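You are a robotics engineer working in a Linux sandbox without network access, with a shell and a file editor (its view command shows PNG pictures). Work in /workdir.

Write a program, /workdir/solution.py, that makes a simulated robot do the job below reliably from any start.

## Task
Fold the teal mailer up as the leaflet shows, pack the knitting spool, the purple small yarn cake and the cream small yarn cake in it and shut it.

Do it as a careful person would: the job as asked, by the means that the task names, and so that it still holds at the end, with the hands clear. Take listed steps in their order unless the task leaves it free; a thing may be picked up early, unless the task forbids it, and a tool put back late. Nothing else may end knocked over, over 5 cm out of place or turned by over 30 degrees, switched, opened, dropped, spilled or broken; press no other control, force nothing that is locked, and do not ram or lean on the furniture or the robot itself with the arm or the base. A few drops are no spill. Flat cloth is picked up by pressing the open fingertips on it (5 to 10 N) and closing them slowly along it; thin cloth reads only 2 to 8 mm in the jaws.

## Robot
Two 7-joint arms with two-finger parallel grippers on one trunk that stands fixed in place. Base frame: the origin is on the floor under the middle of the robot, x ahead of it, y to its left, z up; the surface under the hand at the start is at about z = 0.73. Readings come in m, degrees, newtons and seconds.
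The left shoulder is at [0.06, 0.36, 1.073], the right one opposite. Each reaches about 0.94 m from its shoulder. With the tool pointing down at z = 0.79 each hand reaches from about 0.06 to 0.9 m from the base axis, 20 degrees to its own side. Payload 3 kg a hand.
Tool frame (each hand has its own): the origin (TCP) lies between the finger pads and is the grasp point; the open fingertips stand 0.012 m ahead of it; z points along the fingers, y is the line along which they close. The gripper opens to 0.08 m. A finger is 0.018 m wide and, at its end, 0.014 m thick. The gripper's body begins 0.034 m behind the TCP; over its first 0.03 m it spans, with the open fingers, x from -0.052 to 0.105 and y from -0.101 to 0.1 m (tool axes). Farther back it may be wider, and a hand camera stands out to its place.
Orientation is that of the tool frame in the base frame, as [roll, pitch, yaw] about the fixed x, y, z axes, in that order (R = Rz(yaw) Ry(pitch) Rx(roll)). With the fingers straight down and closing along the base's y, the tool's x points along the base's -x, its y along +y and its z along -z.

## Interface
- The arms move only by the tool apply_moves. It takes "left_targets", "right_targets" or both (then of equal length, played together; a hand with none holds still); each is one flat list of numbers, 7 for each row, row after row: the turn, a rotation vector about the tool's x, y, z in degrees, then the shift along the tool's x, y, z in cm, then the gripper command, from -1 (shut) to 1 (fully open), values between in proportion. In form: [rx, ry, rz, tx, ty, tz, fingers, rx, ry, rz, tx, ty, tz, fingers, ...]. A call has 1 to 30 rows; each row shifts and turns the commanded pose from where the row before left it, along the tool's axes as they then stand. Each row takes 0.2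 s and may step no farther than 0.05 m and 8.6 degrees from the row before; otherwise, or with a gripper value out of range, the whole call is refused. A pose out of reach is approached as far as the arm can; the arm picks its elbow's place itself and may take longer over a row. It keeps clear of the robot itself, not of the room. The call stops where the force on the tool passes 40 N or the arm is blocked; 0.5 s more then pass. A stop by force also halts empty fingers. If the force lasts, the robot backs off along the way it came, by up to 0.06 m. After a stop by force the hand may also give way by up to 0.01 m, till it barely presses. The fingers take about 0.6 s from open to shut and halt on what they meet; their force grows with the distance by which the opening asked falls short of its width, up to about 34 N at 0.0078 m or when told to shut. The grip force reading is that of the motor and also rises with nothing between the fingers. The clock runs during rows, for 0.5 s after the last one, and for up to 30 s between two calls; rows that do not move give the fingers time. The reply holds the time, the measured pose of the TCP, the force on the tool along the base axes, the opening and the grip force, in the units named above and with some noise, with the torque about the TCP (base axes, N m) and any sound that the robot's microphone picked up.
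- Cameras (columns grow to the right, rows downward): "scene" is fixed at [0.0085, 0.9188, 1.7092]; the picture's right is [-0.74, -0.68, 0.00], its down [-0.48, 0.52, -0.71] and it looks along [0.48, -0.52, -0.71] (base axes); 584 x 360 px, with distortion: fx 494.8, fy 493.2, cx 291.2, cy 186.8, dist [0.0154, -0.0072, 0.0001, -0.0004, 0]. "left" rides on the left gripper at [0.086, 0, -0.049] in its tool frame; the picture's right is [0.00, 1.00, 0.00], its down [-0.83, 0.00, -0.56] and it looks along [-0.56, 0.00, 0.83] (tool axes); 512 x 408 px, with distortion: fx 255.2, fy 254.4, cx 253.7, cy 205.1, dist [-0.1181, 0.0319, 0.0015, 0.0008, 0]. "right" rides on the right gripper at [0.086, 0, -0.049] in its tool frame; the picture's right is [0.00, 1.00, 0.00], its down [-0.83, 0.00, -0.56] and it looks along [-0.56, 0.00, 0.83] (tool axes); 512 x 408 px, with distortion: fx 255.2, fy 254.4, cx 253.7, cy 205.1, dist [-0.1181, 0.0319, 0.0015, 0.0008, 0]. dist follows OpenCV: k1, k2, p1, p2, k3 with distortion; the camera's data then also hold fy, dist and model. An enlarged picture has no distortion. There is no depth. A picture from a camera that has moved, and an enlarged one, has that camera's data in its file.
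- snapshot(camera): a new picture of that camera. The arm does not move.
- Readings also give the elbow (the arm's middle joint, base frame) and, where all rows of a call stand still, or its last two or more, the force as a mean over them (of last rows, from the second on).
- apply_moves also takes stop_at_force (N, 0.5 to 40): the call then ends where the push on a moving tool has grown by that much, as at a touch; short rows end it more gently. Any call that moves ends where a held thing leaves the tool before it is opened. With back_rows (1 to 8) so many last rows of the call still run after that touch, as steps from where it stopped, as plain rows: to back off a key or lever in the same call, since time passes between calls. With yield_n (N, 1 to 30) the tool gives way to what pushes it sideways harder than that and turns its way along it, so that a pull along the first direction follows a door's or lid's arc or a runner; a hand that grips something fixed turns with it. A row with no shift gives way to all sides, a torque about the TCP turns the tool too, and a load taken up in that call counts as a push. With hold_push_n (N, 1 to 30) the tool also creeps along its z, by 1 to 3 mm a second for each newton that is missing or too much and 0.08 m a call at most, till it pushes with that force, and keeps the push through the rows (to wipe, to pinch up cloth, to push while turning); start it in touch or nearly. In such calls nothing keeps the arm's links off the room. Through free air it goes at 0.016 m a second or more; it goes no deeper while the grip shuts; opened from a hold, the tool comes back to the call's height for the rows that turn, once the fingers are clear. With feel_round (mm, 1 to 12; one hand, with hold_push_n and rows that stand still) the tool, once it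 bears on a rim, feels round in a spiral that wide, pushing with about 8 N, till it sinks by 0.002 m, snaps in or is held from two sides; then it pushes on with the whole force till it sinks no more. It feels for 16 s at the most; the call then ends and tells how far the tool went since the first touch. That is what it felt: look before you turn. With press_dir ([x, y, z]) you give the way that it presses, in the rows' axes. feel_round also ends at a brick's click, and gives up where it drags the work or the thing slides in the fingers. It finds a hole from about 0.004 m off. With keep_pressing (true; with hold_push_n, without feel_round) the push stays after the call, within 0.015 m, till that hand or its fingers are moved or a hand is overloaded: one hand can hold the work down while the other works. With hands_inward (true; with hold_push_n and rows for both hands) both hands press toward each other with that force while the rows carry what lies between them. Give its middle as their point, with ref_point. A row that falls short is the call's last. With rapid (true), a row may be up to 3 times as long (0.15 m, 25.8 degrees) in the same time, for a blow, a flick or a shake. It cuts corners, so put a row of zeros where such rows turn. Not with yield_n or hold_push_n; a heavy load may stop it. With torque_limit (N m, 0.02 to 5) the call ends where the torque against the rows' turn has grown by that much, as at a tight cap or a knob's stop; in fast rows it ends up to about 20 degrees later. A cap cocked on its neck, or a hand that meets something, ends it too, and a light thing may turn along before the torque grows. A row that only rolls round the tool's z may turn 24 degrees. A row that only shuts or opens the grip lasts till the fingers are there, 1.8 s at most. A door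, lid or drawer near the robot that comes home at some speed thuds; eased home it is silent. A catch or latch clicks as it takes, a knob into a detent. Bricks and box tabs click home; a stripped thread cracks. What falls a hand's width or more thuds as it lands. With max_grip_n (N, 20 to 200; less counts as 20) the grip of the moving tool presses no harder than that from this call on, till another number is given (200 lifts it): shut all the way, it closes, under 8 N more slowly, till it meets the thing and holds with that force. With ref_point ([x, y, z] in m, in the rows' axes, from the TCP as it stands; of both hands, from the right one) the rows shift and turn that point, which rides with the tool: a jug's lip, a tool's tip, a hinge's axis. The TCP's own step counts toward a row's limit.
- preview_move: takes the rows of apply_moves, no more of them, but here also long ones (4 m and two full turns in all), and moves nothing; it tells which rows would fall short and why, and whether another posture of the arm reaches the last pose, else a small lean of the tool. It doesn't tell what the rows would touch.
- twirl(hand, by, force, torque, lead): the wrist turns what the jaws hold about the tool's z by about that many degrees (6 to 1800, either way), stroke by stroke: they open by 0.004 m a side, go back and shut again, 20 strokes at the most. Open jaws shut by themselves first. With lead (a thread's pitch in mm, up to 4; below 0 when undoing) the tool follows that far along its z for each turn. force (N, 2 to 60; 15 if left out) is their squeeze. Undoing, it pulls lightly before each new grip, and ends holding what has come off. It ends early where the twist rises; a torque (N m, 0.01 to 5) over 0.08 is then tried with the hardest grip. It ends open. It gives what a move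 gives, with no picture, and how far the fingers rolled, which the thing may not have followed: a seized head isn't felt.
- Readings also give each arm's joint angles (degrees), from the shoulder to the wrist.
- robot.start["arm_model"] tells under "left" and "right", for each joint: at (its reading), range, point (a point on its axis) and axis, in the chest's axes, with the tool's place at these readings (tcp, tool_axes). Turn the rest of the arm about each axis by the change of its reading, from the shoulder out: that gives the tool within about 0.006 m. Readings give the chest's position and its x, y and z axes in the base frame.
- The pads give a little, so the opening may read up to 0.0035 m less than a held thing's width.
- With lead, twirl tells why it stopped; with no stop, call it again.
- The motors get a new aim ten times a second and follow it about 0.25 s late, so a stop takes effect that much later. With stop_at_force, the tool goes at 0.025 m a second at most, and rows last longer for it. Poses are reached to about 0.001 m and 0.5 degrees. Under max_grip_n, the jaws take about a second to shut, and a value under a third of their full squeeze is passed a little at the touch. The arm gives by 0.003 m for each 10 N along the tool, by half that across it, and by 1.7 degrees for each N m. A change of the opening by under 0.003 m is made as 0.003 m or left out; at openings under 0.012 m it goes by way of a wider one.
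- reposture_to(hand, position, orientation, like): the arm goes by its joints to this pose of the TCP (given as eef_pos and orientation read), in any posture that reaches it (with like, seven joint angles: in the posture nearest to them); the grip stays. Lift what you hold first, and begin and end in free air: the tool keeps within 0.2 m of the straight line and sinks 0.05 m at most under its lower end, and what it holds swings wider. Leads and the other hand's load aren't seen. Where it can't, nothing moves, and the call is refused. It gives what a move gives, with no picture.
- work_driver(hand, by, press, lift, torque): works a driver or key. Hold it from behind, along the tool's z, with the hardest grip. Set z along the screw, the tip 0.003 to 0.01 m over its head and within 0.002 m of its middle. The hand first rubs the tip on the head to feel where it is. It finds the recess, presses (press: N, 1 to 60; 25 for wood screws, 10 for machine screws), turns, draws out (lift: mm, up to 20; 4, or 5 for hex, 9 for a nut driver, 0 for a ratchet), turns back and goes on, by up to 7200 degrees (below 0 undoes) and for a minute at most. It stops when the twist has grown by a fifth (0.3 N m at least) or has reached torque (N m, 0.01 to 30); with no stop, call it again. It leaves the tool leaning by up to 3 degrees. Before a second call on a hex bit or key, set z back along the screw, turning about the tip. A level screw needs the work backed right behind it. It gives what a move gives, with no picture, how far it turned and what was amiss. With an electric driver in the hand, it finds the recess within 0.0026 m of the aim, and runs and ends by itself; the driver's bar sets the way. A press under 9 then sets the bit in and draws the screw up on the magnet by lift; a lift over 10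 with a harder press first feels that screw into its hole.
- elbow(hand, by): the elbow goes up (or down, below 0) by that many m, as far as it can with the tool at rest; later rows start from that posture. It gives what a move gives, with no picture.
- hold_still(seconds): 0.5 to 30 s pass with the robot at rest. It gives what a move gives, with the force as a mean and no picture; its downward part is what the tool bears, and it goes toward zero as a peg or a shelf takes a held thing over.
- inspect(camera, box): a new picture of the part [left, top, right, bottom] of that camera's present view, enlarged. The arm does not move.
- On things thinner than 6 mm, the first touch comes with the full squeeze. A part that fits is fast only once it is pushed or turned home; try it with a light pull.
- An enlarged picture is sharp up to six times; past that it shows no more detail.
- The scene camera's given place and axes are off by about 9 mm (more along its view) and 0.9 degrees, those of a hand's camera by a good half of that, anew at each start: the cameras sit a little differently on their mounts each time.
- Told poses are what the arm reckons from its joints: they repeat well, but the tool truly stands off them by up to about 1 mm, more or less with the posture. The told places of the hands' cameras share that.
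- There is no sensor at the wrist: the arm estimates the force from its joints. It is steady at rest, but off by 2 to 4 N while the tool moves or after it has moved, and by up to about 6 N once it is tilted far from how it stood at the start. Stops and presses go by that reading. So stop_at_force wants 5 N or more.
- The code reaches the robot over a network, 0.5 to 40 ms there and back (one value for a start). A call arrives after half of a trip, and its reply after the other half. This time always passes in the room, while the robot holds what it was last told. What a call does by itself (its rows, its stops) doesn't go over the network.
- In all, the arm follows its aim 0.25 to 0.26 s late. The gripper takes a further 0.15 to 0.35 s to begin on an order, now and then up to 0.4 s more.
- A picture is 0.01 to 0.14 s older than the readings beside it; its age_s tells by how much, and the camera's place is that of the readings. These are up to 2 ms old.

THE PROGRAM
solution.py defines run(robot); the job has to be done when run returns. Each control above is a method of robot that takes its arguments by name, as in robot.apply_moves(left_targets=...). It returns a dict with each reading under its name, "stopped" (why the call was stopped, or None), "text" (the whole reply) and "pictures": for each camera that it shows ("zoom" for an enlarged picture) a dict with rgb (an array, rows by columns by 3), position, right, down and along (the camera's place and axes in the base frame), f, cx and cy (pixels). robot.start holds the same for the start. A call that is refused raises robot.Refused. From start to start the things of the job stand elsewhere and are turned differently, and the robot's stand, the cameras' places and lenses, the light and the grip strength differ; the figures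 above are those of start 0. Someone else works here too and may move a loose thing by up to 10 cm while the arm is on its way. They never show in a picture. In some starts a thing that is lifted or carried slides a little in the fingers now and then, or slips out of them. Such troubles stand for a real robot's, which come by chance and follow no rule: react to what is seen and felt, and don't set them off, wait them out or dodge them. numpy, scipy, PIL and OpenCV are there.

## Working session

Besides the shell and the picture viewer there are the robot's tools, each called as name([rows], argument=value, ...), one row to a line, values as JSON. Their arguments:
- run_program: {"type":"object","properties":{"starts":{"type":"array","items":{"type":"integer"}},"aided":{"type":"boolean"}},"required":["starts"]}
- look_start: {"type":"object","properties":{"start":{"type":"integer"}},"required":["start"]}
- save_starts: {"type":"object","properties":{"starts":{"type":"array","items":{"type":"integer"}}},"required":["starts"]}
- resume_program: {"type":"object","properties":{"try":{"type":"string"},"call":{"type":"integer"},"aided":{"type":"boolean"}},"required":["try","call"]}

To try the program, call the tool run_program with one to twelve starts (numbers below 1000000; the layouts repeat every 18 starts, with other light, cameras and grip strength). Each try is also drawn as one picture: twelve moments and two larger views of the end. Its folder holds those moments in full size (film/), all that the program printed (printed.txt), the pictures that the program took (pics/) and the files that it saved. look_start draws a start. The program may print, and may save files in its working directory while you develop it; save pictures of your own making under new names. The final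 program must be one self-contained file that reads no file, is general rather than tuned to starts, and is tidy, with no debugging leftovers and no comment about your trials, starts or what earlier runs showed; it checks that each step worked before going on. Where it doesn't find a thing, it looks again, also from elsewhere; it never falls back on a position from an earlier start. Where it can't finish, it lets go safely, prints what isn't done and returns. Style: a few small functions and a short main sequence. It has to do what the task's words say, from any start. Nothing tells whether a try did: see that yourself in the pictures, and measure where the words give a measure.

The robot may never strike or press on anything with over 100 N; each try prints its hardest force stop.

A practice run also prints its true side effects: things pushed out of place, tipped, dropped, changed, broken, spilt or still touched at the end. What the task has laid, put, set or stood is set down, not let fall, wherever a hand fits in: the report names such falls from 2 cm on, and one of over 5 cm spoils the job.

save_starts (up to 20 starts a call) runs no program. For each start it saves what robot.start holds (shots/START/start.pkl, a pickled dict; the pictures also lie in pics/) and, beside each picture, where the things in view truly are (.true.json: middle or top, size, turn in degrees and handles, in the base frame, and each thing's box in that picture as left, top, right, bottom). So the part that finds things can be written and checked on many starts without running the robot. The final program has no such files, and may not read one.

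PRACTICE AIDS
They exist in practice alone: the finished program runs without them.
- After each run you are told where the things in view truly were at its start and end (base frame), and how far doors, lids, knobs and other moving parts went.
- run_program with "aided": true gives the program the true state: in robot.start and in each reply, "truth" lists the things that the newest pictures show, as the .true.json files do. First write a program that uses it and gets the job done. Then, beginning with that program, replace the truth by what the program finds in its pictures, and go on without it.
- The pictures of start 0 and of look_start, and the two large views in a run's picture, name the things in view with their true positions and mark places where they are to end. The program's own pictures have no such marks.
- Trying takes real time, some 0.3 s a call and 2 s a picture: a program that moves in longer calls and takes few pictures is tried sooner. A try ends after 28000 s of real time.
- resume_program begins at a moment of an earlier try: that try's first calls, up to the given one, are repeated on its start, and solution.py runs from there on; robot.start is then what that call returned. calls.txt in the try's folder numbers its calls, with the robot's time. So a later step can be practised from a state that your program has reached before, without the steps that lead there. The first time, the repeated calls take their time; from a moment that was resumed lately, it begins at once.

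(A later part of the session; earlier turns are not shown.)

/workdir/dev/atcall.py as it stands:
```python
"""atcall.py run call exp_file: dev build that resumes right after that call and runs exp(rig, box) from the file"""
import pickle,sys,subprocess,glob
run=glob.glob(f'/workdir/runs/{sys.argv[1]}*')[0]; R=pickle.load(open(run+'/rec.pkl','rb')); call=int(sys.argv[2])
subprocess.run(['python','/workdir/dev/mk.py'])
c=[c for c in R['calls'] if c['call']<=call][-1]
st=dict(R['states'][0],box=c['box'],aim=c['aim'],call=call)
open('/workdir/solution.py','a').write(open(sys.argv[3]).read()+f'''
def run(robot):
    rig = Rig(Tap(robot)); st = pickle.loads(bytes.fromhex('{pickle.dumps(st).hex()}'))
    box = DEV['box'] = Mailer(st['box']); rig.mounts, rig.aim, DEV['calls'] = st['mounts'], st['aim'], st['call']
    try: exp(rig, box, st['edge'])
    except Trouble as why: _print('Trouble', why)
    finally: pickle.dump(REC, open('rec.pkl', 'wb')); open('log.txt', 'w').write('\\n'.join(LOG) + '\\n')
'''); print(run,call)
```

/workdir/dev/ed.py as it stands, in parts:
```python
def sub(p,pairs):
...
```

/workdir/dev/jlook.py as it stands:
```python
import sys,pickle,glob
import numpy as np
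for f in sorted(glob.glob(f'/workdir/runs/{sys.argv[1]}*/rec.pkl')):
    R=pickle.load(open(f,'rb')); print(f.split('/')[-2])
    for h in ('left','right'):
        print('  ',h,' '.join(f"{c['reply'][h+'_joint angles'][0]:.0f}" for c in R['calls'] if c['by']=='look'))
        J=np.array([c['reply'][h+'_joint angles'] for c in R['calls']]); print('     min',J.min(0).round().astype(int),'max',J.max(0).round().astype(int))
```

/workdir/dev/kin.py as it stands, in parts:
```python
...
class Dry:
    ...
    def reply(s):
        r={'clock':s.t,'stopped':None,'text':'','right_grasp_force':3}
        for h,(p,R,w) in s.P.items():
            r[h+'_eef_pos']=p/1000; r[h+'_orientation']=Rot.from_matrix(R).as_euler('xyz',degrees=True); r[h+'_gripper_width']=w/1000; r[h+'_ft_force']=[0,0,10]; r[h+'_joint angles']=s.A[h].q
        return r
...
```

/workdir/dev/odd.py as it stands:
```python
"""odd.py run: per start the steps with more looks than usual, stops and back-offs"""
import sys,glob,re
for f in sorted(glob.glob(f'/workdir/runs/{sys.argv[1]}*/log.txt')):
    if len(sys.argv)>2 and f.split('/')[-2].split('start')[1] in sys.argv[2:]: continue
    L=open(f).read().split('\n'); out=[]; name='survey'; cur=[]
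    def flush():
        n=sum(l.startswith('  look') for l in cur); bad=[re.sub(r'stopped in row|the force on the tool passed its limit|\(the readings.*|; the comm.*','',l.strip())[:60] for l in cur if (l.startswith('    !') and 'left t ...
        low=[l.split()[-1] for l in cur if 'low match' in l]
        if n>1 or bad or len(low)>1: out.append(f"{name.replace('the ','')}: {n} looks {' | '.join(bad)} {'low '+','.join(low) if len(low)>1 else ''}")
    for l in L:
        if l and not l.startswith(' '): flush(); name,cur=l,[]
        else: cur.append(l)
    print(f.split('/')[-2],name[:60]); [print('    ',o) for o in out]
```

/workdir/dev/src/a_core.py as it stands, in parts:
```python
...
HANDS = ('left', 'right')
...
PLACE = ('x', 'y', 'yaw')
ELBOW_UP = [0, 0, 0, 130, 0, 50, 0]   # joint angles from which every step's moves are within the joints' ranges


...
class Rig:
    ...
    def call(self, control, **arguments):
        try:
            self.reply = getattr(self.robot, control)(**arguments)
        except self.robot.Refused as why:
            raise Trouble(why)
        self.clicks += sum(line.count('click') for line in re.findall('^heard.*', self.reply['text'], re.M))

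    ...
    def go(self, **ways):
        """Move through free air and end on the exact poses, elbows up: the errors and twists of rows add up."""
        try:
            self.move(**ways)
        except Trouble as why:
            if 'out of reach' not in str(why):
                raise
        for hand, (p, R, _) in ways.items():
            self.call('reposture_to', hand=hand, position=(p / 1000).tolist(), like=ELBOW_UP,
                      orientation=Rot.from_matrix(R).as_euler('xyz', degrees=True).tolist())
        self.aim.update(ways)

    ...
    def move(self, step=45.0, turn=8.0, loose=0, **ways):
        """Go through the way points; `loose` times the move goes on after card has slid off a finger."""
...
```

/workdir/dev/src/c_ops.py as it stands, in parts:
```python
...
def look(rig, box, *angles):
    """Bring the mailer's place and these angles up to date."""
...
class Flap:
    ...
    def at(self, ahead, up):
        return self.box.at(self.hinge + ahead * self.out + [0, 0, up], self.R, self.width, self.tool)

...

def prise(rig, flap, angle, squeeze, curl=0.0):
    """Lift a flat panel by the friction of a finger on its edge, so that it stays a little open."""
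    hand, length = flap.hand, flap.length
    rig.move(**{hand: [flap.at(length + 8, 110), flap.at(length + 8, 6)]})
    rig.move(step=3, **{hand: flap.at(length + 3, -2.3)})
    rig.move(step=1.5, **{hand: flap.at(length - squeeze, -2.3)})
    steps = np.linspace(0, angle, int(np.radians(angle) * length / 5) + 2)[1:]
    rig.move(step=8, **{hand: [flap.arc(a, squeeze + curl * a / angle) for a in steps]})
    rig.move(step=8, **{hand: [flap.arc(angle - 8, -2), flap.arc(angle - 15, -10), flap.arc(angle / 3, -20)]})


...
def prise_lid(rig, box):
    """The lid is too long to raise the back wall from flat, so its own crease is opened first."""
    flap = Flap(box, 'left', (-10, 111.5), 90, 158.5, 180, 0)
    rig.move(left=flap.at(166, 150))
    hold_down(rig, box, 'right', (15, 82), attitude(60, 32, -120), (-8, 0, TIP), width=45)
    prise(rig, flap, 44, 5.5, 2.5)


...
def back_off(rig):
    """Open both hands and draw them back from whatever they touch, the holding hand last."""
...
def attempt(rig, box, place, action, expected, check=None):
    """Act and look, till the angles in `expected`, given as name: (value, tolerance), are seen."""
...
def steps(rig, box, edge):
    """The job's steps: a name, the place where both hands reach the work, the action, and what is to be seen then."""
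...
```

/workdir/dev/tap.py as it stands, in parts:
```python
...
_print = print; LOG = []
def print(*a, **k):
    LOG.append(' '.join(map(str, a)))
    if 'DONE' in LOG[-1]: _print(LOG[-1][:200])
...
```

```bash
cd /workdir; cat > /tmp/e2.py <<'E'
exec(open('dev/ed.py').read())
sub('dev/src/c_ops.py',[
("def prise(rig, flap, angle, squeeze, curl=0.0):","def prise(rig, flap, angle, squeeze, curl=0.0, below=2.3):"),
("[flap.at(length + 8, 110), flap.at(length + 8, 6)]","[flap.at(length + 11, 110), flap.at(length + 11, 6)]"),
("flap.at(length + 3, -2.3)","flap.at(length + 8, -2.3)"),
("flap.at(length - squeeze, -2.3)","flap.at(length - squeeze, -below)"),
("prise(rig, flap, 44, 5.5, 2.5)","prise(rig, flap, 44, 5.5, 2.5, 3.3)"),
("rig.move(left=flap.at(166, 150))","rig.move(left=flap.at(169, 150))"),
])
E
python /tmp/e2.py; cat > /tmp/x1.py <<'E'
def exp(rig, box, edge):
    back_off(rig)
    box['back ear', -1] = 80
    look(rig, box, ('front ear', -1), ('back ear', -1), 'back')
    for h in HANDS: _print(h, rig.reply[h + '_joint angles'], rig.reply['clock'])
    _print(rig.reply['text'])
    for name, *step in steps(rig, box, edge):
        if 'ears' in name:
            print(name); attempt(rig, box, *step)
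            for h in HANDS: _print(h, rig.reply[h + '_joint angles'], rig.reply['clock'])
E
python dev/atcall.py 090_start57 235 /tmp/x1.py
```

```text
/workdir/runs/090_start57 235
```

resume_program(try="090_start57", call=235, aided=true)

```text
start 57: the program ran to its end; ended at 455 s after 68 calls; force stops 1, the hardest at 40 N; side effects: none; picture: runs/091_start57/film.png
truly, at the start (base frame, m): teal mailer middle [0.569, 0.21, 0.731], turned -124.0 degrees; knitting spool middle [0.581, -0.121, 0.751], turned -161.0 degrees; teal mailer inside top [0.572, 0.208, 0.733], turned -124.0 degrees; small yarn cake middle [0.597, -0.202, 0.753], turned 19.0 degrees; small yarn cake middle [0.647, -0.275, 0.753], turned 59.0 degrees; wooden tray middle [0.609, -0.198, 0.737], turned -161.0 degrees; teal mailer front wall middle [0.5, 0.257, 0.731], turned to 0.0 degrees (shut 90.0, open 0.0); teal mailer left outer wall middle [0.636, 0.311, 0.731], turned to -0.0 degrees (shut 90.0, open 0.0); teal mailer back wall middle [0.639, 0.164, 0.731], turned to -0.0 degrees (shut 90.0, open 0.0); teal mailer left front ear middle [0.564, 0.352, 0.731], turned to -0.0 degrees (shut 90.0, open 0.0); teal mailer left wall top middle [0.653, 0.337, 0.731], turned to 0.0 degrees (shut 90.0, open 0.0); teal mailer left back ear middle [0.702, 0.26, 0.731], turned to 0.0 degrees (shut 90.0, open 0.0); teal mailer right outer wall middle [0.502, 0.11, 0.731], turned to -0.0 degrees (shut 90.0, open 0.0); teal mailer right front ear middle [0.437, 0.161, 0.731], turned to -0.0 degrees (shut 90.0, open 0.0); teal mailer left inner wall middle [0.67, 0.362, 0.731], turned to 0.0 degrees (shut 90.0, open 0.0); teal mailer right back ear middle [0.574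, 0.069, 0.731], turned to 0.0 degrees (shut 90.0, open 0.0)
truly, at the end (base frame, m): teal mailer middle [0.586, 0.259, 0.731], turned -91.0 degrees; knitting spool middle [0.581, -0.121, 0.751], turned -161.0 degrees; teal mailer inside top [0.59, 0.259, 0.733], turned -91.0 degrees; small yarn cake middle [0.597, -0.202, 0.753], turned 19.0 degrees; small yarn cake middle [0.647, -0.275, 0.753], turned 59.0 degrees; teal mailer right lid wing middle [0.669, 0.156, 0.839], turned to 0.0 degrees (shut 90.0, open 0.0); teal mailer left lid wing middle [0.671, 0.36, 0.839], turned to 0.7 degrees (shut 90.0, open 0.0); teal mailer tuck flap middle [0.697, 0.258, 0.911], turned to -1.4 degrees (shut 90.0, open 0.0); teal mailer lid middle [0.67, 0.258, 0.838], turned to -10.5 degrees (shut 90.0, open 0.0); teal mailer left back ear middle [0.624, 0.353, 0.761], turned to 80.2 degrees (shut 90.0, open 0.0); teal mailer right back ear middle [0.622, 0.164, 0.761], turned to 79.8 degrees (shut 90.0, open 0.0); teal mailer left front ear middle [0.553, 0.352, 0.76], turned to 83.7 degrees (shut 90.0, open 0.0); teal mailer right front ear middle [0.551, 0.167, 0.76], turned to 83.4 degrees (shut 90.0, open 0.0); teal mailer left wall top middle [0.588, 0.411, 0.732], turned to 0.2 degrees (shut 90.0, open 0.0); teal mailer right wall top middle [0.585, 0.107, 0.732], turned to -0.1 degrees (shut 90.0, open 0.0); teal mailer left outer wall middle [0.588, 0.38, 0.732], turned to 0.0 degrees (shut 90.0, open 0.0)
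truly, parts that move: teal mailer front wall turns from 90 (shut) to 0 (open) degrees: 0 at the start, 0 to 144.3 on the way, 84.7 at the end; teal mailer left outer wall turns from 90 (shut) to 0 (open) degrees: -0 at the start, -0 to 0.6 on the way, 0 at the end; teal mailer back wall turns from 90 (shut) to 0 (open) degrees: -0 at the start, -0 to 145 on the way, 80.9 at the end; teal mailer left front ear turns from 90 (shut) to 0 (open) degrees: -0 at the start, -22.3 to 151 on the way, 83.7 at the end; teal mailer left wall top turns from 90 (shut) to 0 (open) degrees: 0 at the start, 0 to 0.2 on the way, 0.2 at the end; teal mailer left back ear turns from 90 (shut) to 0 (open) degrees: 0 at the start, -20.5 to 144.7 on the way, 80.2 at the end; teal mailer right outer wall turns from 90 (shut) to 0 (open) degrees: -0 at the start, -4.3 to 0.7 on the way, 0.2 at the end; teal mailer right front ear turns from 90 (shut) to 0 (open) degrees: -0 at the start, -22.3 to 149.8 on the way, 83.4 at the end
left [-76.1, 12.8, 72.9, 126.5, -11.7, 49.9, -76.2] 352.7
right [39.1, 33.5, 3.0, 83.3, 0.4, 60.8, -38.8] 352.7
clock: 352.7
left_eef_pos: [0.5966, 0.3974, 0.9888]
left_orientation: [180.0, 3.3, 100.0]
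left_ft_force: [-0.6, 1.0, -1.1]
left_ft_torque: [-0.11, -0.18, -0.07]
left_gripper_width: 0.0796
left_grasp_force: 0.0
left_joint angles: [-76.1, 12.8, 72.9, 126.5, -11.7, 49.9, -76.2]
left_elbow: [0.1591, 0.432, 1.3759]
right_eef_pos: [0.5963, 0.1199, 0.9891]
right_orientation: [180.0, 3.1, -99.8]
right_ft_force: [-0.4, -1.4, -1.1]
right_ft_torque: [0.19, -0.12, 0.14]
right_gripper_width: 0.029
right_grasp_force: 0.1
right_joint angles: [39.1, 33.5, 3.0, 83.3, 0.4, 60.8, -38.8]
right_elbow: [0.246, -0.204, 1.291]
chest position: [0.0001, 0.0, 1.0729]
chest axes: [[1.0, 0.0, 0.0], [0.0, 1.0, 0.0], [0.0, 0.0, 1.0]]
stops so far: 1, the hardest at 40 N
left [-76.3, 12.9, 73.0, 126.4, -12.3, 50.1, -75.8] 413.6
right [39.3, 33.4, 2.7, 83.3, 0.2, 60.8, -38.7] 413.6
left [-75.4, 12.1, 72.2, 126.6, -11.2, 49.6, -76.1] 454.6
right [39.5, 33.4, 2.4, 83.3, 0.3, 61.0, -38.8] 454.6
```

```bash
cd /workdir; cat > /tmp/e3.py <<'E'
exec(open('dev/ed.py').read())
sub('dev/src/a_core.py',[
("ELBOW_UP = [0, 0, 0, 130, 0, 50, 0]   # joint angles from which every step's moves are within the joints' ranges\n",""),
("""            self.call('reposture_to', hand=hand, position=(p / 1000).tolist(), like=ELBOW_UP,
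""","""            now = self.reply[hand + '_joint angles']
            self.call('reposture_to', hand=hand, position=(p / 1000).tolist(), like=[0, 0, 0, now[3], 0, 55, now[6]],
"""),
])
E
python /tmp/e3.py; python dev/mk.py
```

```text
(no output)
```

run_program(starts=[57,60,64,56,77,86], aided=true)

```text
start 57: the program ran to its end; ended at 900 s after 587 calls; force stops 2, the hardest at 40 N; side effects: none; picture: runs/092_start57/film.png
truly, at the start (base frame, m): teal mailer middle [0.569, 0.21, 0.731], turned -124.0 degrees; knitting spool middle [0.581, -0.121, 0.751], turned -161.0 degrees; teal mailer inside top [0.572, 0.208, 0.733], turned -124.0 degrees; small yarn cake middle [0.597, -0.202, 0.753], turned 19.0 degrees; small yarn cake middle [0.647, -0.275, 0.753], turned 59.0 degrees; wooden tray middle [0.609, -0.198, 0.737], turned -161.0 degrees; teal mailer front wall middle [0.5, 0.257, 0.731], turned to 0.0 degrees (shut 90.0, open 0.0); teal mailer left outer wall middle [0.636, 0.311, 0.731], turned to -0.0 degrees (shut 90.0, open 0.0); teal mailer back wall middle [0.639, 0.164, 0.731], turned to -0.0 degrees (shut 90.0, open 0.0); teal mailer left front ear middle [0.564, 0.352, 0.731], turned to -0.0 degrees (shut 90.0, open 0.0); teal mailer left wall top middle [0.653, 0.337, 0.731], turned to 0.0 degrees (shut 90.0, open 0.0); teal mailer left back ear middle [0.702, 0.26, 0.731], turned to 0.0 degrees (shut 90.0, open 0.0); teal mailer right outer wall middle [0.502, 0.11, 0.731], turned to -0.0 degrees (shut 90.0, open 0.0); teal mailer right front ear middle [0.437, 0.161, 0.731], turned to -0.0 degrees (shut 90.0, open 0.0); teal mailer left inner wall middle [0.67, 0.362, 0.731], turned to 0.0 degrees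 (shut 90.0, open 0.0); teal mailer right back ear middle [0.574, 0.069, 0.731], turned to 0.0 degrees (shut 90.0, open 0.0)
truly, at the end (base frame, m): teal mailer right wall top middle [0.601, 0.083, 0.787], turned to 88.0 degrees (shut 90.0, open 0.0); teal mailer left wall top middle [0.57, 0.261, 0.787], turned to 90.2 degrees (shut 90.0, open 0.0); teal mailer right lid wing middle [0.6, 0.091, 0.765], turned to 88.8 degrees (shut 90.0, open 0.0); teal mailer right outer wall middle [0.602, 0.08, 0.759], turned to 89.5 degrees (shut 90.0, open 0.0); teal mailer left lid wing middle [0.571, 0.253, 0.765], turned to 88.0 degrees (shut 90.0, open 0.0); teal mailer right inner wall middle [0.601, 0.087, 0.76], turned to 91.3 degrees (shut 90.0, open 0.0); teal mailer left outer wall middle [0.57, 0.264, 0.759], turned to 89.5 degrees (shut 90.0, open 0.0); teal mailer left inner wall middle [0.571, 0.257, 0.759], turned to 89.8 degrees (shut 90.0, open 0.0); teal mailer lid middle [0.586, 0.172, 0.785], turned to 90.3 degrees (shut 90.0, open 0.0); teal mailer tuck flap middle [0.533, 0.163, 0.76], turned to 89.2 degrees (shut 90.0, open 0.0); teal mailer front wall middle [0.53, 0.162, 0.759], turned to 89.2 degrees (shut 90.0, open 0.0); teal mailer back wall middle [0.641, 0.181, 0.759], turned to 91.1 degrees (shut 90.0, open 0.0); wooden tray middle [0.609, -0.198, 0.737], turned -161.0 degrees; red jumper middle [0.916, 0.043, 0.754], its own corners (two of the hem, then the upper outer ends) [[0.929, 0.14, 0.735], [1.004, -0.043, 0.733], [0.941, 0.001, 0.738], [0.861, 0.038, 0.733]], the middle of its top edge [0.982, 0.067, 0.731], 20% lying open; kit box leaflet middle [0.954, 0.433, 0.863], turned -96.0 degrees
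truly, parts that move: teal mailer front wall turns from 90 (shut) to 0 (open) degrees: 0 at the start, 0 to 143.8 on the way, 89.2 at the end; teal mailer left outer wall turns from 90 (shut) to 0 (open) degrees: -0 at the start, -0 to 90.5 on the way, 89.5 at the end; teal mailer back wall turns from 90 (shut) to 0 (open) degrees: -0 at the start, -0.1 to 144.1 on the way, 91.1 at the end; teal mailer left front ear turns from 90 (shut) to 0 (open) degrees: -0 at the start, -20.9 to 150.6 on the way, 89.5 at the end; teal mailer left wall top turns from 90 (shut) to 0 (open) degrees: 0 at the start, 0 to 98.2 on the way, 90.2 at the end; teal mailer left back ear turns from 90 (shut) to 0 (open) degrees: 0 at the start, -18.2 to 143.9 on the way, 89.5 at the end; teal mailer right outer wall turns from 90 (shut) to 0 (open) degrees: -0 at the start, -4 to 90.5 on the way, 89.5 at the end; teal mailer right front ear turns from 90 (shut) to 0 (open) degrees: -0 at the start, -20.9 to 152.2 on the way, 89.5 at the end
DONE

start 60: the program ran to its end; ended at 973 s after 646 calls; force stops 4, the hardest at 40 N; side effects: none; picture: runs/092_start60/film.png
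truly, at the start (base frame, m): teal mailer middle [0.561, 0.161, 0.731], turned -106.0 degrees; knitting spool middle [0.691, -0.181, 0.751], turned 119.0 degrees; teal mailer inside top [0.564, 0.16, 0.733], turned -106.0 degrees; small yarn cake middle [0.614, -0.211, 0.753], turned -61.0 degrees; small yarn cake middle [0.551, -0.274, 0.753], turned -21.0 degrees; teal mailer front wall middle [0.48, 0.185, 0.731], turned to 0.0 degrees (shut 90.0, open 0.0); teal mailer right front ear middle [0.449, 0.074, 0.731], turned to -0.0 degrees (shut 90.0, open 0.0); teal mailer left front ear middle [0.513, 0.294, 0.731], turned to -0.0 degrees (shut 90.0, open 0.0); teal mailer right outer wall middle [0.527, 0.045, 0.731], turned to -0.0 degrees (shut 90.0, open 0.0); teal mailer left outer wall middle [0.595, 0.277, 0.731], turned to -0.0 degrees (shut 90.0, open 0.0); teal mailer back wall middle [0.641, 0.137, 0.731], turned to -0.0 degrees (shut 90.0, open 0.0); wooden tray middle [0.62, -0.222, 0.737], turned 119.0 degrees; teal mailer right wall top middle [0.518, 0.015, 0.731], turned to 0.0 degrees (shut 90.0, open 0.0); teal mailer left wall top middle [0.603, 0.307, 0.731], turned to 0.0 degrees (shut 90.0, open 0.0); teal mailer right back ear middle [0.608, 0.028, 0.731], turned to 0.0 degrees (shut 90.0, open 0.0); teal mailer left back ear middle [0.672, 0.248, 0.731], turned to 0.0 degrees (shut 90.0, open 0.0)
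truly, at the end (base frame, m): teal mailer right wall top middle [0.605, 0.085, 0.787], turned to 88.5 degrees (shut 90.0, open 0.0); teal mailer left wall top middle [0.569, 0.262, 0.787], turned to 89.7 degrees (shut 90.0, open 0.0); teal mailer right lid wing middle [0.603, 0.092, 0.764], turned to 88.9 degrees (shut 90.0, open 0.0); teal mailer right outer wall middle [0.605, 0.082, 0.759], turned to 89.5 degrees (shut 90.0, open 0.0); teal mailer right inner wall middle [0.604, 0.089, 0.76], turned to 90.8 degrees (shut 90.0, open 0.0); teal mailer left lid wing middle [0.57, 0.254, 0.764], turned to 88.9 degrees (shut 90.0, open 0.0); teal mailer left outer wall middle [0.568, 0.265, 0.759], turned to 89.5 degrees (shut 90.0, open 0.0); teal mailer left inner wall middle [0.569, 0.258, 0.76], turned to 89.5 degrees (shut 90.0, open 0.0); teal mailer lid middle [0.587, 0.173, 0.784], turned to 91.1 degrees (shut 90.0, open 0.0); teal mailer tuck flap middle [0.534, 0.162, 0.758], turned to 88.4 degrees (shut 90.0, open 0.0); teal mailer front wall middle [0.531, 0.162, 0.759], turned to 89.3 degrees (shut 90.0, open 0.0); teal mailer back wall middle [0.641, 0.184, 0.759], turned to 91.1 degrees (shut 90.0, open 0.0); wooden tray middle [0.62, -0.222, 0.737], turned 119.0 degrees; kit box leaflet middle [0.956, 0.336, 0.863], turned -85.0 degrees; red jumper middle [0.916, -0.007, 0.754], its own corners (two of the hem, then the upper outer ends) [[0.929, 0.089, 0.735], [1.004, -0.093, 0.733], [0.941, -0.05, 0.738], [0.861, -0.013, 0.733]], the middle of its top edge [0.982, 0.017, 0.731], 20% lying open
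truly, parts that move: teal mailer front wall turns from 90 (shut) to 0 (open) degrees: 0 at the start, 0 to 146.7 on the way, 89.3 at the end; teal mailer right front ear turns from 90 (shut) to 0 (open) degrees: -0 at the start, -27.9 to 152.1 on the way, 89.5 at the end; teal mailer left front ear turns from 90 (shut) to 0 (open) degrees: -0 at the start, -27.9 to 151.7 on the way, 89.5 at the end; teal mailer right outer wall turns from 90 (shut) to 0 (open) degrees: -0 at the start, -4.3 to 90.5 on the way, 89.5 at the end; teal mailer left outer wall turns from 90 (shut) to 0 (open) degrees: -0 at the start, -0 to 90.5 on the way, 89.5 at the end; teal mailer back wall turns from 90 (shut) to 0 (open) degrees: -0 at the start, -0.1 to 144.4 on the way, 91.1 at the end; teal mailer right wall top turns from 90 (shut) to 0 (open) degrees: 0 at the start, -0.2 to 89.7 on the way, 88.5 at the end; teal mailer left wall top turns from 90 (shut) to 0 (open) degrees: 0 at the start, 0 to 98.8 on the way, 89.7 at the end
DONE

start 64: the program ran to its end; ended at 837 s after 539 calls; force stops 1, the hardest at 40 N; side effects: none; picture: runs/092_start64/film.png
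truly, at the start (base frame, m): teal mailer middle [0.542, 0.079, 0.731], turned -123.0 degrees; knitting spool middle [0.618, -0.276, 0.751], turned 93.0 degrees; teal mailer inside top [0.545, 0.077, 0.733], turned -123.0 degrees; small yarn cake middle [0.536, -0.269, 0.753], turned -87.0 degrees; small yarn cake middle [0.452, -0.297, 0.753], turned -47.0 degrees; teal mailer front wall middle [0.472, 0.125, 0.731], turned to 0.0 degrees (shut 90.0, open 0.0); teal mailer back wall middle [0.613, 0.034, 0.731], turned to -0.0 degrees (shut 90.0, open 0.0); teal mailer left outer wall middle [0.608, 0.181, 0.731], turned to -0.0 degrees (shut 90.0, open 0.0); teal mailer left front ear middle [0.535, 0.221, 0.731], turned to -0.0 degrees (shut 90.0, open 0.0); teal mailer right outer wall middle [0.476, -0.022, 0.731], turned to -0.0 degrees (shut 90.0, open 0.0); teal mailer right front ear middle [0.41, 0.028, 0.731], turned to -0.0 degrees (shut 90.0, open 0.0); teal mailer left wall top middle [0.625, 0.207, 0.731], turned to 0.0 degrees (shut 90.0, open 0.0); teal mailer left back ear middle [0.674, 0.131, 0.731], turned to 0.0 degrees (shut 90.0, open 0.0); teal mailer right wall top middle [0.459, -0.048, 0.731], turned to 0.0 degrees (shut 90.0, open 0.0); teal mailer right back ear middle [0.549, -0.062, 0.731], turned to 0.0 degrees (shut 90.0, open 0.0); teal mailer left inner wall middle [0.641, 0.232, 0.731], turned to 0.0 degrees (shut 90.0, open 0.0)
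truly, at the end (base frame, m): teal mailer right wall top middle [0.605, 0.082, 0.787], turned to 88.8 degrees (shut 90.0, open 0.0); teal mailer left wall top middle [0.565, 0.258, 0.786], turned to 90.8 degrees (shut 90.0, open 0.0); teal mailer right lid wing middle [0.603, 0.09, 0.764], turned to 89.1 degrees (shut 90.0, open 0.0); teal mailer right outer wall middle [0.606, 0.079, 0.759], turned to 89.5 degrees (shut 90.0, open 0.0); teal mailer right inner wall middle [0.604, 0.086, 0.76], turned to 90.4 degrees (shut 90.0, open 0.0); teal mailer left lid wing middle [0.567, 0.251, 0.764], turned to 87.6 degrees (shut 90.0, open 0.0); teal mailer left outer wall middle [0.565, 0.261, 0.759], turned to 89.5 degrees (shut 90.0, open 0.0); teal mailer left inner wall middle [0.566, 0.255, 0.759], turned to 89.6 degrees (shut 90.0, open 0.0); teal mailer lid middle [0.586, 0.17, 0.784], turned to 91.0 degrees (shut 90.0, open 0.0); teal mailer tuck flap middle [0.533, 0.158, 0.758], turned to 88.5 degrees (shut 90.0, open 0.0); teal mailer front wall middle [0.53, 0.157, 0.759], turned to 89.3 degrees (shut 90.0, open 0.0); teal mailer back wall middle [0.64, 0.182, 0.759], turned to 91.1 degrees (shut 90.0, open 0.0); kit box leaflet middle [0.927, 0.361, 0.863], turned -76.0 degrees; red jumper middle [0.916, -0.007, 0.754], its own corners (two of the hem, then the upper outer ends) [[0.929, 0.09, 0.735], [1.004, -0.093, 0.733], [0.941, -0.049, 0.738], [0.861, -0.012, 0.733]], the middle of its top edge [0.982, 0.017, 0.731], 20% lying open; wooden tray middle [0.536, -0.281, 0.737], turned 93.0 degrees
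truly, parts that move: teal mailer front wall turns from 90 (shut) to 0 (open) degrees: 0 at the start, 0 to 144.2 on the way, 89.3 at the end; teal mailer back wall turns from 90 (shut) to 0 (open) degrees: -0 at the start, -0.1 to 144.3 on the way, 91.1 at the end; teal mailer left outer wall turns from 90 (shut) to 0 (open) degrees: -0 at the start, -0 to 90.5 on the way, 89.5 at the end; teal mailer left front ear turns from 90 (shut) to 0 (open) degrees: -0 at the start, -22 to 150.5 on the way, 89.5 at the end; teal mailer right outer wall turns from 90 (shut) to 0 (open) degrees: -0 at the start, -4.4 to 90.5 on the way, 89.5 at the end; teal mailer right front ear turns from 90 (shut) to 0 (open) degrees: -0 at the start, -22 to 151.4 on the way, 89.5 at the end; teal mailer left wall top turns from 90 (shut) to 0 (open) degrees: 0 at the start, 0 to 98.7 on the way, 90.8 at the end; teal mailer left back ear turns from 90 (shut) to 0 (open) degrees: 0 at the start, -18.7 to 144.1 on the way, 89.5 at the end
DONE

start 56: the program ran to its end; ended at 750 s after 487 calls; force stops 0; side effects: none; picture: runs/092_start56/film.png
truly, at the start (base frame, m): teal mailer middle [0.661, 0.243, 0.731], turned -68.0 degrees; knitting spool middle [0.804, -0.107, 0.751], turned 97.0 degrees; teal mailer inside top [0.664, 0.244, 0.733], turned -68.0 degrees; small yarn cake middle [0.721, -0.106, 0.753], turned -83.0 degrees; small yarn cake middle [0.639, -0.14, 0.753], turned -43.0 degrees; teal mailer left front ear middle [0.54, 0.317, 0.731], turned to -0.0 degrees (shut 90.0, open 0.0); teal mailer front wall middle [0.583, 0.211, 0.731], turned to 0.0 degrees (shut 90.0, open 0.0); wooden tray middle [0.722, -0.118, 0.737], turned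 97.0 degrees; teal mailer left outer wall middle [0.614, 0.355, 0.731], turned to -0.0 degrees (shut 90.0, open 0.0); teal mailer left wall top middle [0.603, 0.383, 0.731], turned to 0.0 degrees (shut 90.0, open 0.0); teal mailer right front ear middle [0.628, 0.105, 0.731], turned to -0.0 degrees (shut 90.0, open 0.0); teal mailer left inner wall middle [0.591, 0.411, 0.731], turned to 0.0 degrees (shut 90.0, open 0.0); teal mailer right outer wall middle [0.707, 0.131, 0.731], turned to -0.0 degrees (shut 90.0, open 0.0); teal mailer left back ear middle [0.693, 0.38, 0.731], turned to 0.0 degrees (shut 90.0, open 0.0); teal mailer back wall middle [0.739, 0.275, 0.731], turned to -0.0 degrees (shut 90.0, open 0.0); teal mailer right wall top middle [0.719, 0.102, 0.731], turned to 0.0 degrees (shut 90.0, open 0.0)
truly, at the end (base frame, m): teal mailer right wall top middle [0.623, 0.083, 0.787], turned to 87.0 degrees (shut 90.0, open 0.0); teal mailer left wall top middle [0.584, 0.259, 0.787], turned to 90.2 degrees (shut 90.0, open 0.0); teal mailer right lid wing middle [0.621, 0.091, 0.765], turned to 88.8 degrees (shut 90.0, open 0.0); teal mailer right outer wall middle [0.623, 0.08, 0.759], turned to 89.5 degrees (shut 90.0, open 0.0); teal mailer right inner wall middle [0.622, 0.087, 0.76], turned to 92.3 degrees (shut 90.0, open 0.0); teal mailer left lid wing middle [0.586, 0.252, 0.765], turned to 87.6 degrees (shut 90.0, open 0.0); teal mailer left outer wall middle [0.583, 0.263, 0.759], turned to 89.5 degrees (shut 90.0, open 0.0); teal mailer left inner wall middle [0.585, 0.256, 0.759], turned to 90.3 degrees (shut 90.0, open 0.0); teal mailer lid middle [0.604, 0.171, 0.785], turned to 90.8 degrees (shut 90.0, open 0.0); teal mailer tuck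 flap middle [0.551, 0.16, 0.759], turned to 88.8 degrees (shut 90.0, open 0.0); teal mailer front wall middle [0.548, 0.159, 0.759], turned to 89.3 degrees (shut 90.0, open 0.0); teal mailer back wall middle [0.658, 0.183, 0.759], turned to 91.1 degrees (shut 90.0, open 0.0); wooden tray middle [0.722, -0.118, 0.737], turned 97.0 degrees
truly, parts that move: teal mailer left front ear turns from 90 (shut) to 0 (open) degrees: -0 at the start, -17.1 to 149.8 on the way, 89.5 at the end; teal mailer front wall turns from 90 (shut) to 0 (open) degrees: 0 at the start, 0 to 142.4 on the way, 89.3 at the end; teal mailer left outer wall turns from 90 (shut) to 0 (open) degrees: -0 at the start, -0 to 90.5 on the way, 89.5 at the end; teal mailer left wall top turns from 90 (shut) to 0 (open) degrees: 0 at the start, 0 to 98.9 on the way, 90.2 at the end; teal mailer right front ear turns from 90 (shut) to 0 (open) degrees: -0 at the start, -17.1 to 152.3 on the way, 89.5 at the end; teal mailer left inner wall turns from 90 (shut) to 0 (open) degrees: 0 at the start, 0 to 108.2 on the way, 90.3 at the end; teal mailer right outer wall turns from 90 (shut) to 0 (open) degrees: -0 at the start, -5.2 to 90.5 on the way, 89.5 at the end; teal mailer left back ear turns from 90 (shut) to 0 (open) degrees: 0 at the start, -16.7 to 147.1 on the way, 89.5 at the end
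DONE

start 77: the program ran to its end; ended at 766 s after 506 calls; force stops 0; side effects: none; picture: runs/092_start77/film.png
truly, at the start (base frame, m): teal mailer middle [0.573, 0.131, 0.731], turned -84.0 degrees; knitting spool middle [0.518, -0.199, 0.751], turned -108.0 degrees; teal mailer inside top [0.577, 0.131, 0.733], turned -84.0 degrees; small yarn cake middle [0.593, -0.235, 0.753], turned 72.0 degrees; small yarn cake middle [0.681, -0.238, 0.753], turned 112.0 degrees; wooden tray middle [0.597, -0.224, 0.737], turned -108.0 degrees; teal mailer back wall middle [0.657, 0.14, 0.731], turned to -0.0 degrees (shut 90.0, open 0.0); teal mailer left back ear middle [0.644, 0.254, 0.731], turned to 0.0 degrees (shut 90.0, open 0.0); teal mailer right inner wall middle [0.592, -0.05, 0.731], turned to 0.0 degrees (shut 90.0, open 0.0); teal mailer left outer wall middle [0.561, 0.251, 0.731], turned to -0.0 degrees (shut 90.0, open 0.0); teal mailer lid middle [0.739, 0.148, 0.731], turned to -0.0 degrees (shut 90.0, open 0.0); teal mailer left lid wing middle [0.73, 0.25, 0.731], turned to 0.0 degrees (shut 90.0, open 0.0); teal mailer left wall top middle [0.558, 0.282, 0.731], turned to 0.0 degrees (shut 90.0, open 0.0); teal mailer front wall middle [0.49, 0.122, 0.731], turned to 0.0 degrees (shut 90.0, open 0.0); teal mailer right back ear middle [0.667, 0.025, 0.731], turned to 0.0 degrees (shut 90.0, open 0.0); teal mailer right wall top middle [0.589, -0.02, 0.731], turned to 0.0 degrees (shut 90.0, open 0.0)
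truly, at the end (base frame, m): teal mailer right wall top middle [0.606, 0.083, 0.787], turned to 88.4 degrees (shut 90.0, open 0.0); teal mailer left wall top middle [0.568, 0.259, 0.787], turned to 90.2 degrees (shut 90.0, open 0.0); teal mailer right lid wing middle [0.605, 0.091, 0.764], turned to 88.9 degrees (shut 90.0, open 0.0); teal mailer right outer wall middle [0.607, 0.08, 0.759], turned to 89.5 degrees (shut 90.0, open 0.0); teal mailer right inner wall middle [0.605, 0.087, 0.76], turned to 90.9 degrees (shut 90.0, open 0.0); teal mailer left lid wing middle [0.57, 0.252, 0.765], turned to 87.8 degrees (shut 90.0, open 0.0); teal mailer left outer wall middle [0.567, 0.263, 0.759], turned to 89.5 degrees (shut 90.0, open 0.0); teal mailer left inner wall middle [0.569, 0.256, 0.759], turned to 90.0 degrees (shut 90.0, open 0.0); teal mailer lid middle [0.588, 0.171, 0.785], turned to 90.8 degrees (shut 90.0, open 0.0); teal mailer tuck flap middle [0.535, 0.16, 0.759], turned to 88.7 degrees (shut 90.0, open 0.0); teal mailer front wall middle [0.532, 0.159, 0.759], turned to 89.2 degrees (shut 90.0, open 0.0); teal mailer back wall middle [0.642, 0.183, 0.759], turned to 91.1 degrees (shut 90.0, open 0.0); wooden tray middle [0.597, -0.224, 0.737], turned -108.0 degrees; kit box leaflet middle [0.967, 0.408, 0.863], turned -87.0 degrees; red jumper middle [0.966, -0.007, 0.754], its own corners (two of the hem, then the upper outer ends) [[0.979, 0.089, 0.735], [1.054, -0.093, 0.733], [0.991, -0.05, 0.738], [0.911, -0.013, 0.733]], the middle of its top edge [1.032, 0.017, 0.731], 20% lying open
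truly, parts that move: teal mailer back wall turns from 90 (shut) to 0 (open) degrees: -0 at the start, -0.1 to 144 on the way, 91.1 at the end; teal mailer left back ear turns from 90 (shut) to 0 (open) degrees: 0 at the start, -17.8 to 142.9 on the way, 89.5 at the end; teal mailer right inner wall turns from 90 (shut) to 0 (open) degrees: 0 at the start, 0 to 119.9 on the way, 90.9 at the end; teal mailer left outer wall turns from 90 (shut) to 0 (open) degrees: -0 at the start, -0 to 90.5 on the way, 89.5 at the end; teal mailer lid turns from 90 (shut) to 0 (open) degrees: -0 at the start, -38.1 to 90.9 on the way, 90.8 at the end; teal mailer left lid wing turns from 90 (shut) to 0 (open) degrees: 0 at the start, 0 to 152.3 on the way, 87.8 at the end; teal mailer left wall top turns from 90 (shut) to 0 (open) degrees: 0 at the start, 0 to 98.3 on the way, 90.2 at the end; teal mailer front wall turns from 90 (shut) to 0 (open) degrees: 0 at the start, 0 to 143.4 on the way, 89.2 at the end
DONE

start 86: the program ran to its end; ended at 872 s after 573 calls; force stops 2, the hardest at 40 N; side effects: none; picture: runs/092_start86/film.png
truly, at the start (base frame, m): teal mailer middle [0.519, 0.135, 0.731], turned -122.0 degrees; knitting spool middle [0.612, -0.196, 0.751], turned -76.0 degrees; teal mailer inside top [0.522, 0.133, 0.733], turned -122.0 degrees; small yarn cake middle [0.695, -0.186, 0.753], turned 104.0 degrees; small yarn cake middle [0.771, -0.142, 0.753], turned 144.0 degrees; wooden tray middle [0.692, -0.175, 0.737], turned -76.0 degrees; teal mailer left inner wall middle [0.616, 0.289, 0.731], turned to 0.0 degrees (shut 90.0, open 0.0); teal mailer left wall top middle [0.6, 0.263, 0.731], turned to 0.0 degrees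 (shut 90.0, open 0.0); teal mailer left outer wall middle [0.583, 0.237, 0.731], turned to -0.0 degrees (shut 90.0, open 0.0); teal mailer left back ear middle [0.65, 0.188, 0.731], turned to 0.0 degrees (shut 90.0, open 0.0); teal mailer left front ear middle [0.51, 0.276, 0.731], turned to -0.0 degrees (shut 90.0, open 0.0); teal mailer right lid wing middle [0.605, -0.041, 0.731], turned to 0.0 degrees (shut 90.0, open 0.0); teal mailer left lid wing middle [0.715, 0.132, 0.731], turned to 0.0 degrees (shut 90.0, open 0.0); teal mailer right back ear middle [0.527, -0.006, 0.731], turned to 0.0 degrees (shut 90.0, open 0.0); teal mailer back wall middle [0.59, 0.09, 0.731], turned to -0.0 degrees (shut 90.0, open 0.0); teal mailer front wall middle [0.448, 0.18, 0.731], turned to 0.0 degrees (shut 90.0, open 0.0)
truly, at the end (base frame, m): teal mailer right wall top middle [0.606, 0.085, 0.787], turned to 88.4 degrees (shut 90.0, open 0.0); teal mailer left wall top middle [0.567, 0.262, 0.786], turned to 90.9 degrees (shut 90.0, open 0.0); teal mailer right lid wing middle [0.604, 0.093, 0.765], turned to 89.6 degrees (shut 90.0, open 0.0); teal mailer right outer wall middle [0.606, 0.082, 0.759], turned to 89.5 degrees (shut 90.0, open 0.0); teal mailer right inner wall middle [0.605, 0.089, 0.76], turned to 90.8 degrees (shut 90.0, open 0.0); teal mailer left lid wing middle [0.569, 0.254, 0.765], turned to 88.8 degrees (shut 90.0, open 0.0); teal mailer left outer wall middle [0.567, 0.265, 0.759], turned to 89.5 degrees (shut 90.0, open 0.0); teal mailer left inner wall middle [0.568, 0.258, 0.759], turned to 88.4 degrees (shut 90.0, open 0.0); teal mailer lid middle [0.587, 0.173, 0.785], turned to 90.6 degrees (shut 90.0, open 0.0); teal mailer tuck flap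 middle [0.534, 0.162, 0.759], turned to 89.0 degrees (shut 90.0, open 0.0); teal mailer front wall middle [0.531, 0.161, 0.759], turned to 89.3 degrees (shut 90.0, open 0.0); teal mailer back wall middle [0.641, 0.185, 0.759], turned to 91.1 degrees (shut 90.0, open 0.0); wooden tray middle [0.692, -0.175, 0.737], turned -76.0 degrees; kit box leaflet middle [0.927, 0.456, 0.863], turned -93.0 degrees; red jumper middle [0.916, 0.043, 0.754], its own corners (two of the hem, then the upper outer ends) [[0.929, 0.139, 0.735], [1.004, -0.043, 0.733], [0.941, 0.0, 0.738], [0.861, 0.037, 0.733]], the middle of its top edge [0.982, 0.067, 0.731], 20% lying open
truly, parts that move: teal mailer left inner wall turns from 90 (shut) to 0 (open) degrees: 0 at the start, 0 to 108.8 on the way, 88.4 at the end; teal mailer left wall top turns from 90 (shut) to 0 (open) degrees: 0 at the start, 0 to 98.6 on the way, 90.9 at the end; teal mailer left outer wall turns from 90 (shut) to 0 (open) degrees: -0 at the start, -0 to 90.5 on the way, 89.5 at the end; teal mailer left back ear turns from 90 (shut) to 0 (open) degrees: 0 at the start, -16.3 to 147.1 on the way, 89.5 at the end; teal mailer left front ear turns from 90 (shut) to 0 (open) degrees: -0 at the start, -27.9 to 150.2 on the way, 89.5 at the end; teal mailer right lid wing turns from 90 (shut) to 0 (open) degrees: 0 at the start, 0 to 155.8 on the way, 89.6 at the end; teal mailer left lid wing turns from 90 (shut) to 0 (open) degrees: 0 at the start, 0 to 153.3 on the way, 88.8 at the end; teal mailer right back ear turns from 90 (shut) to 0 (open) degrees: 0 at the start, -16.3 to 145.1 on the way, 89.5 at the end
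DONE
```

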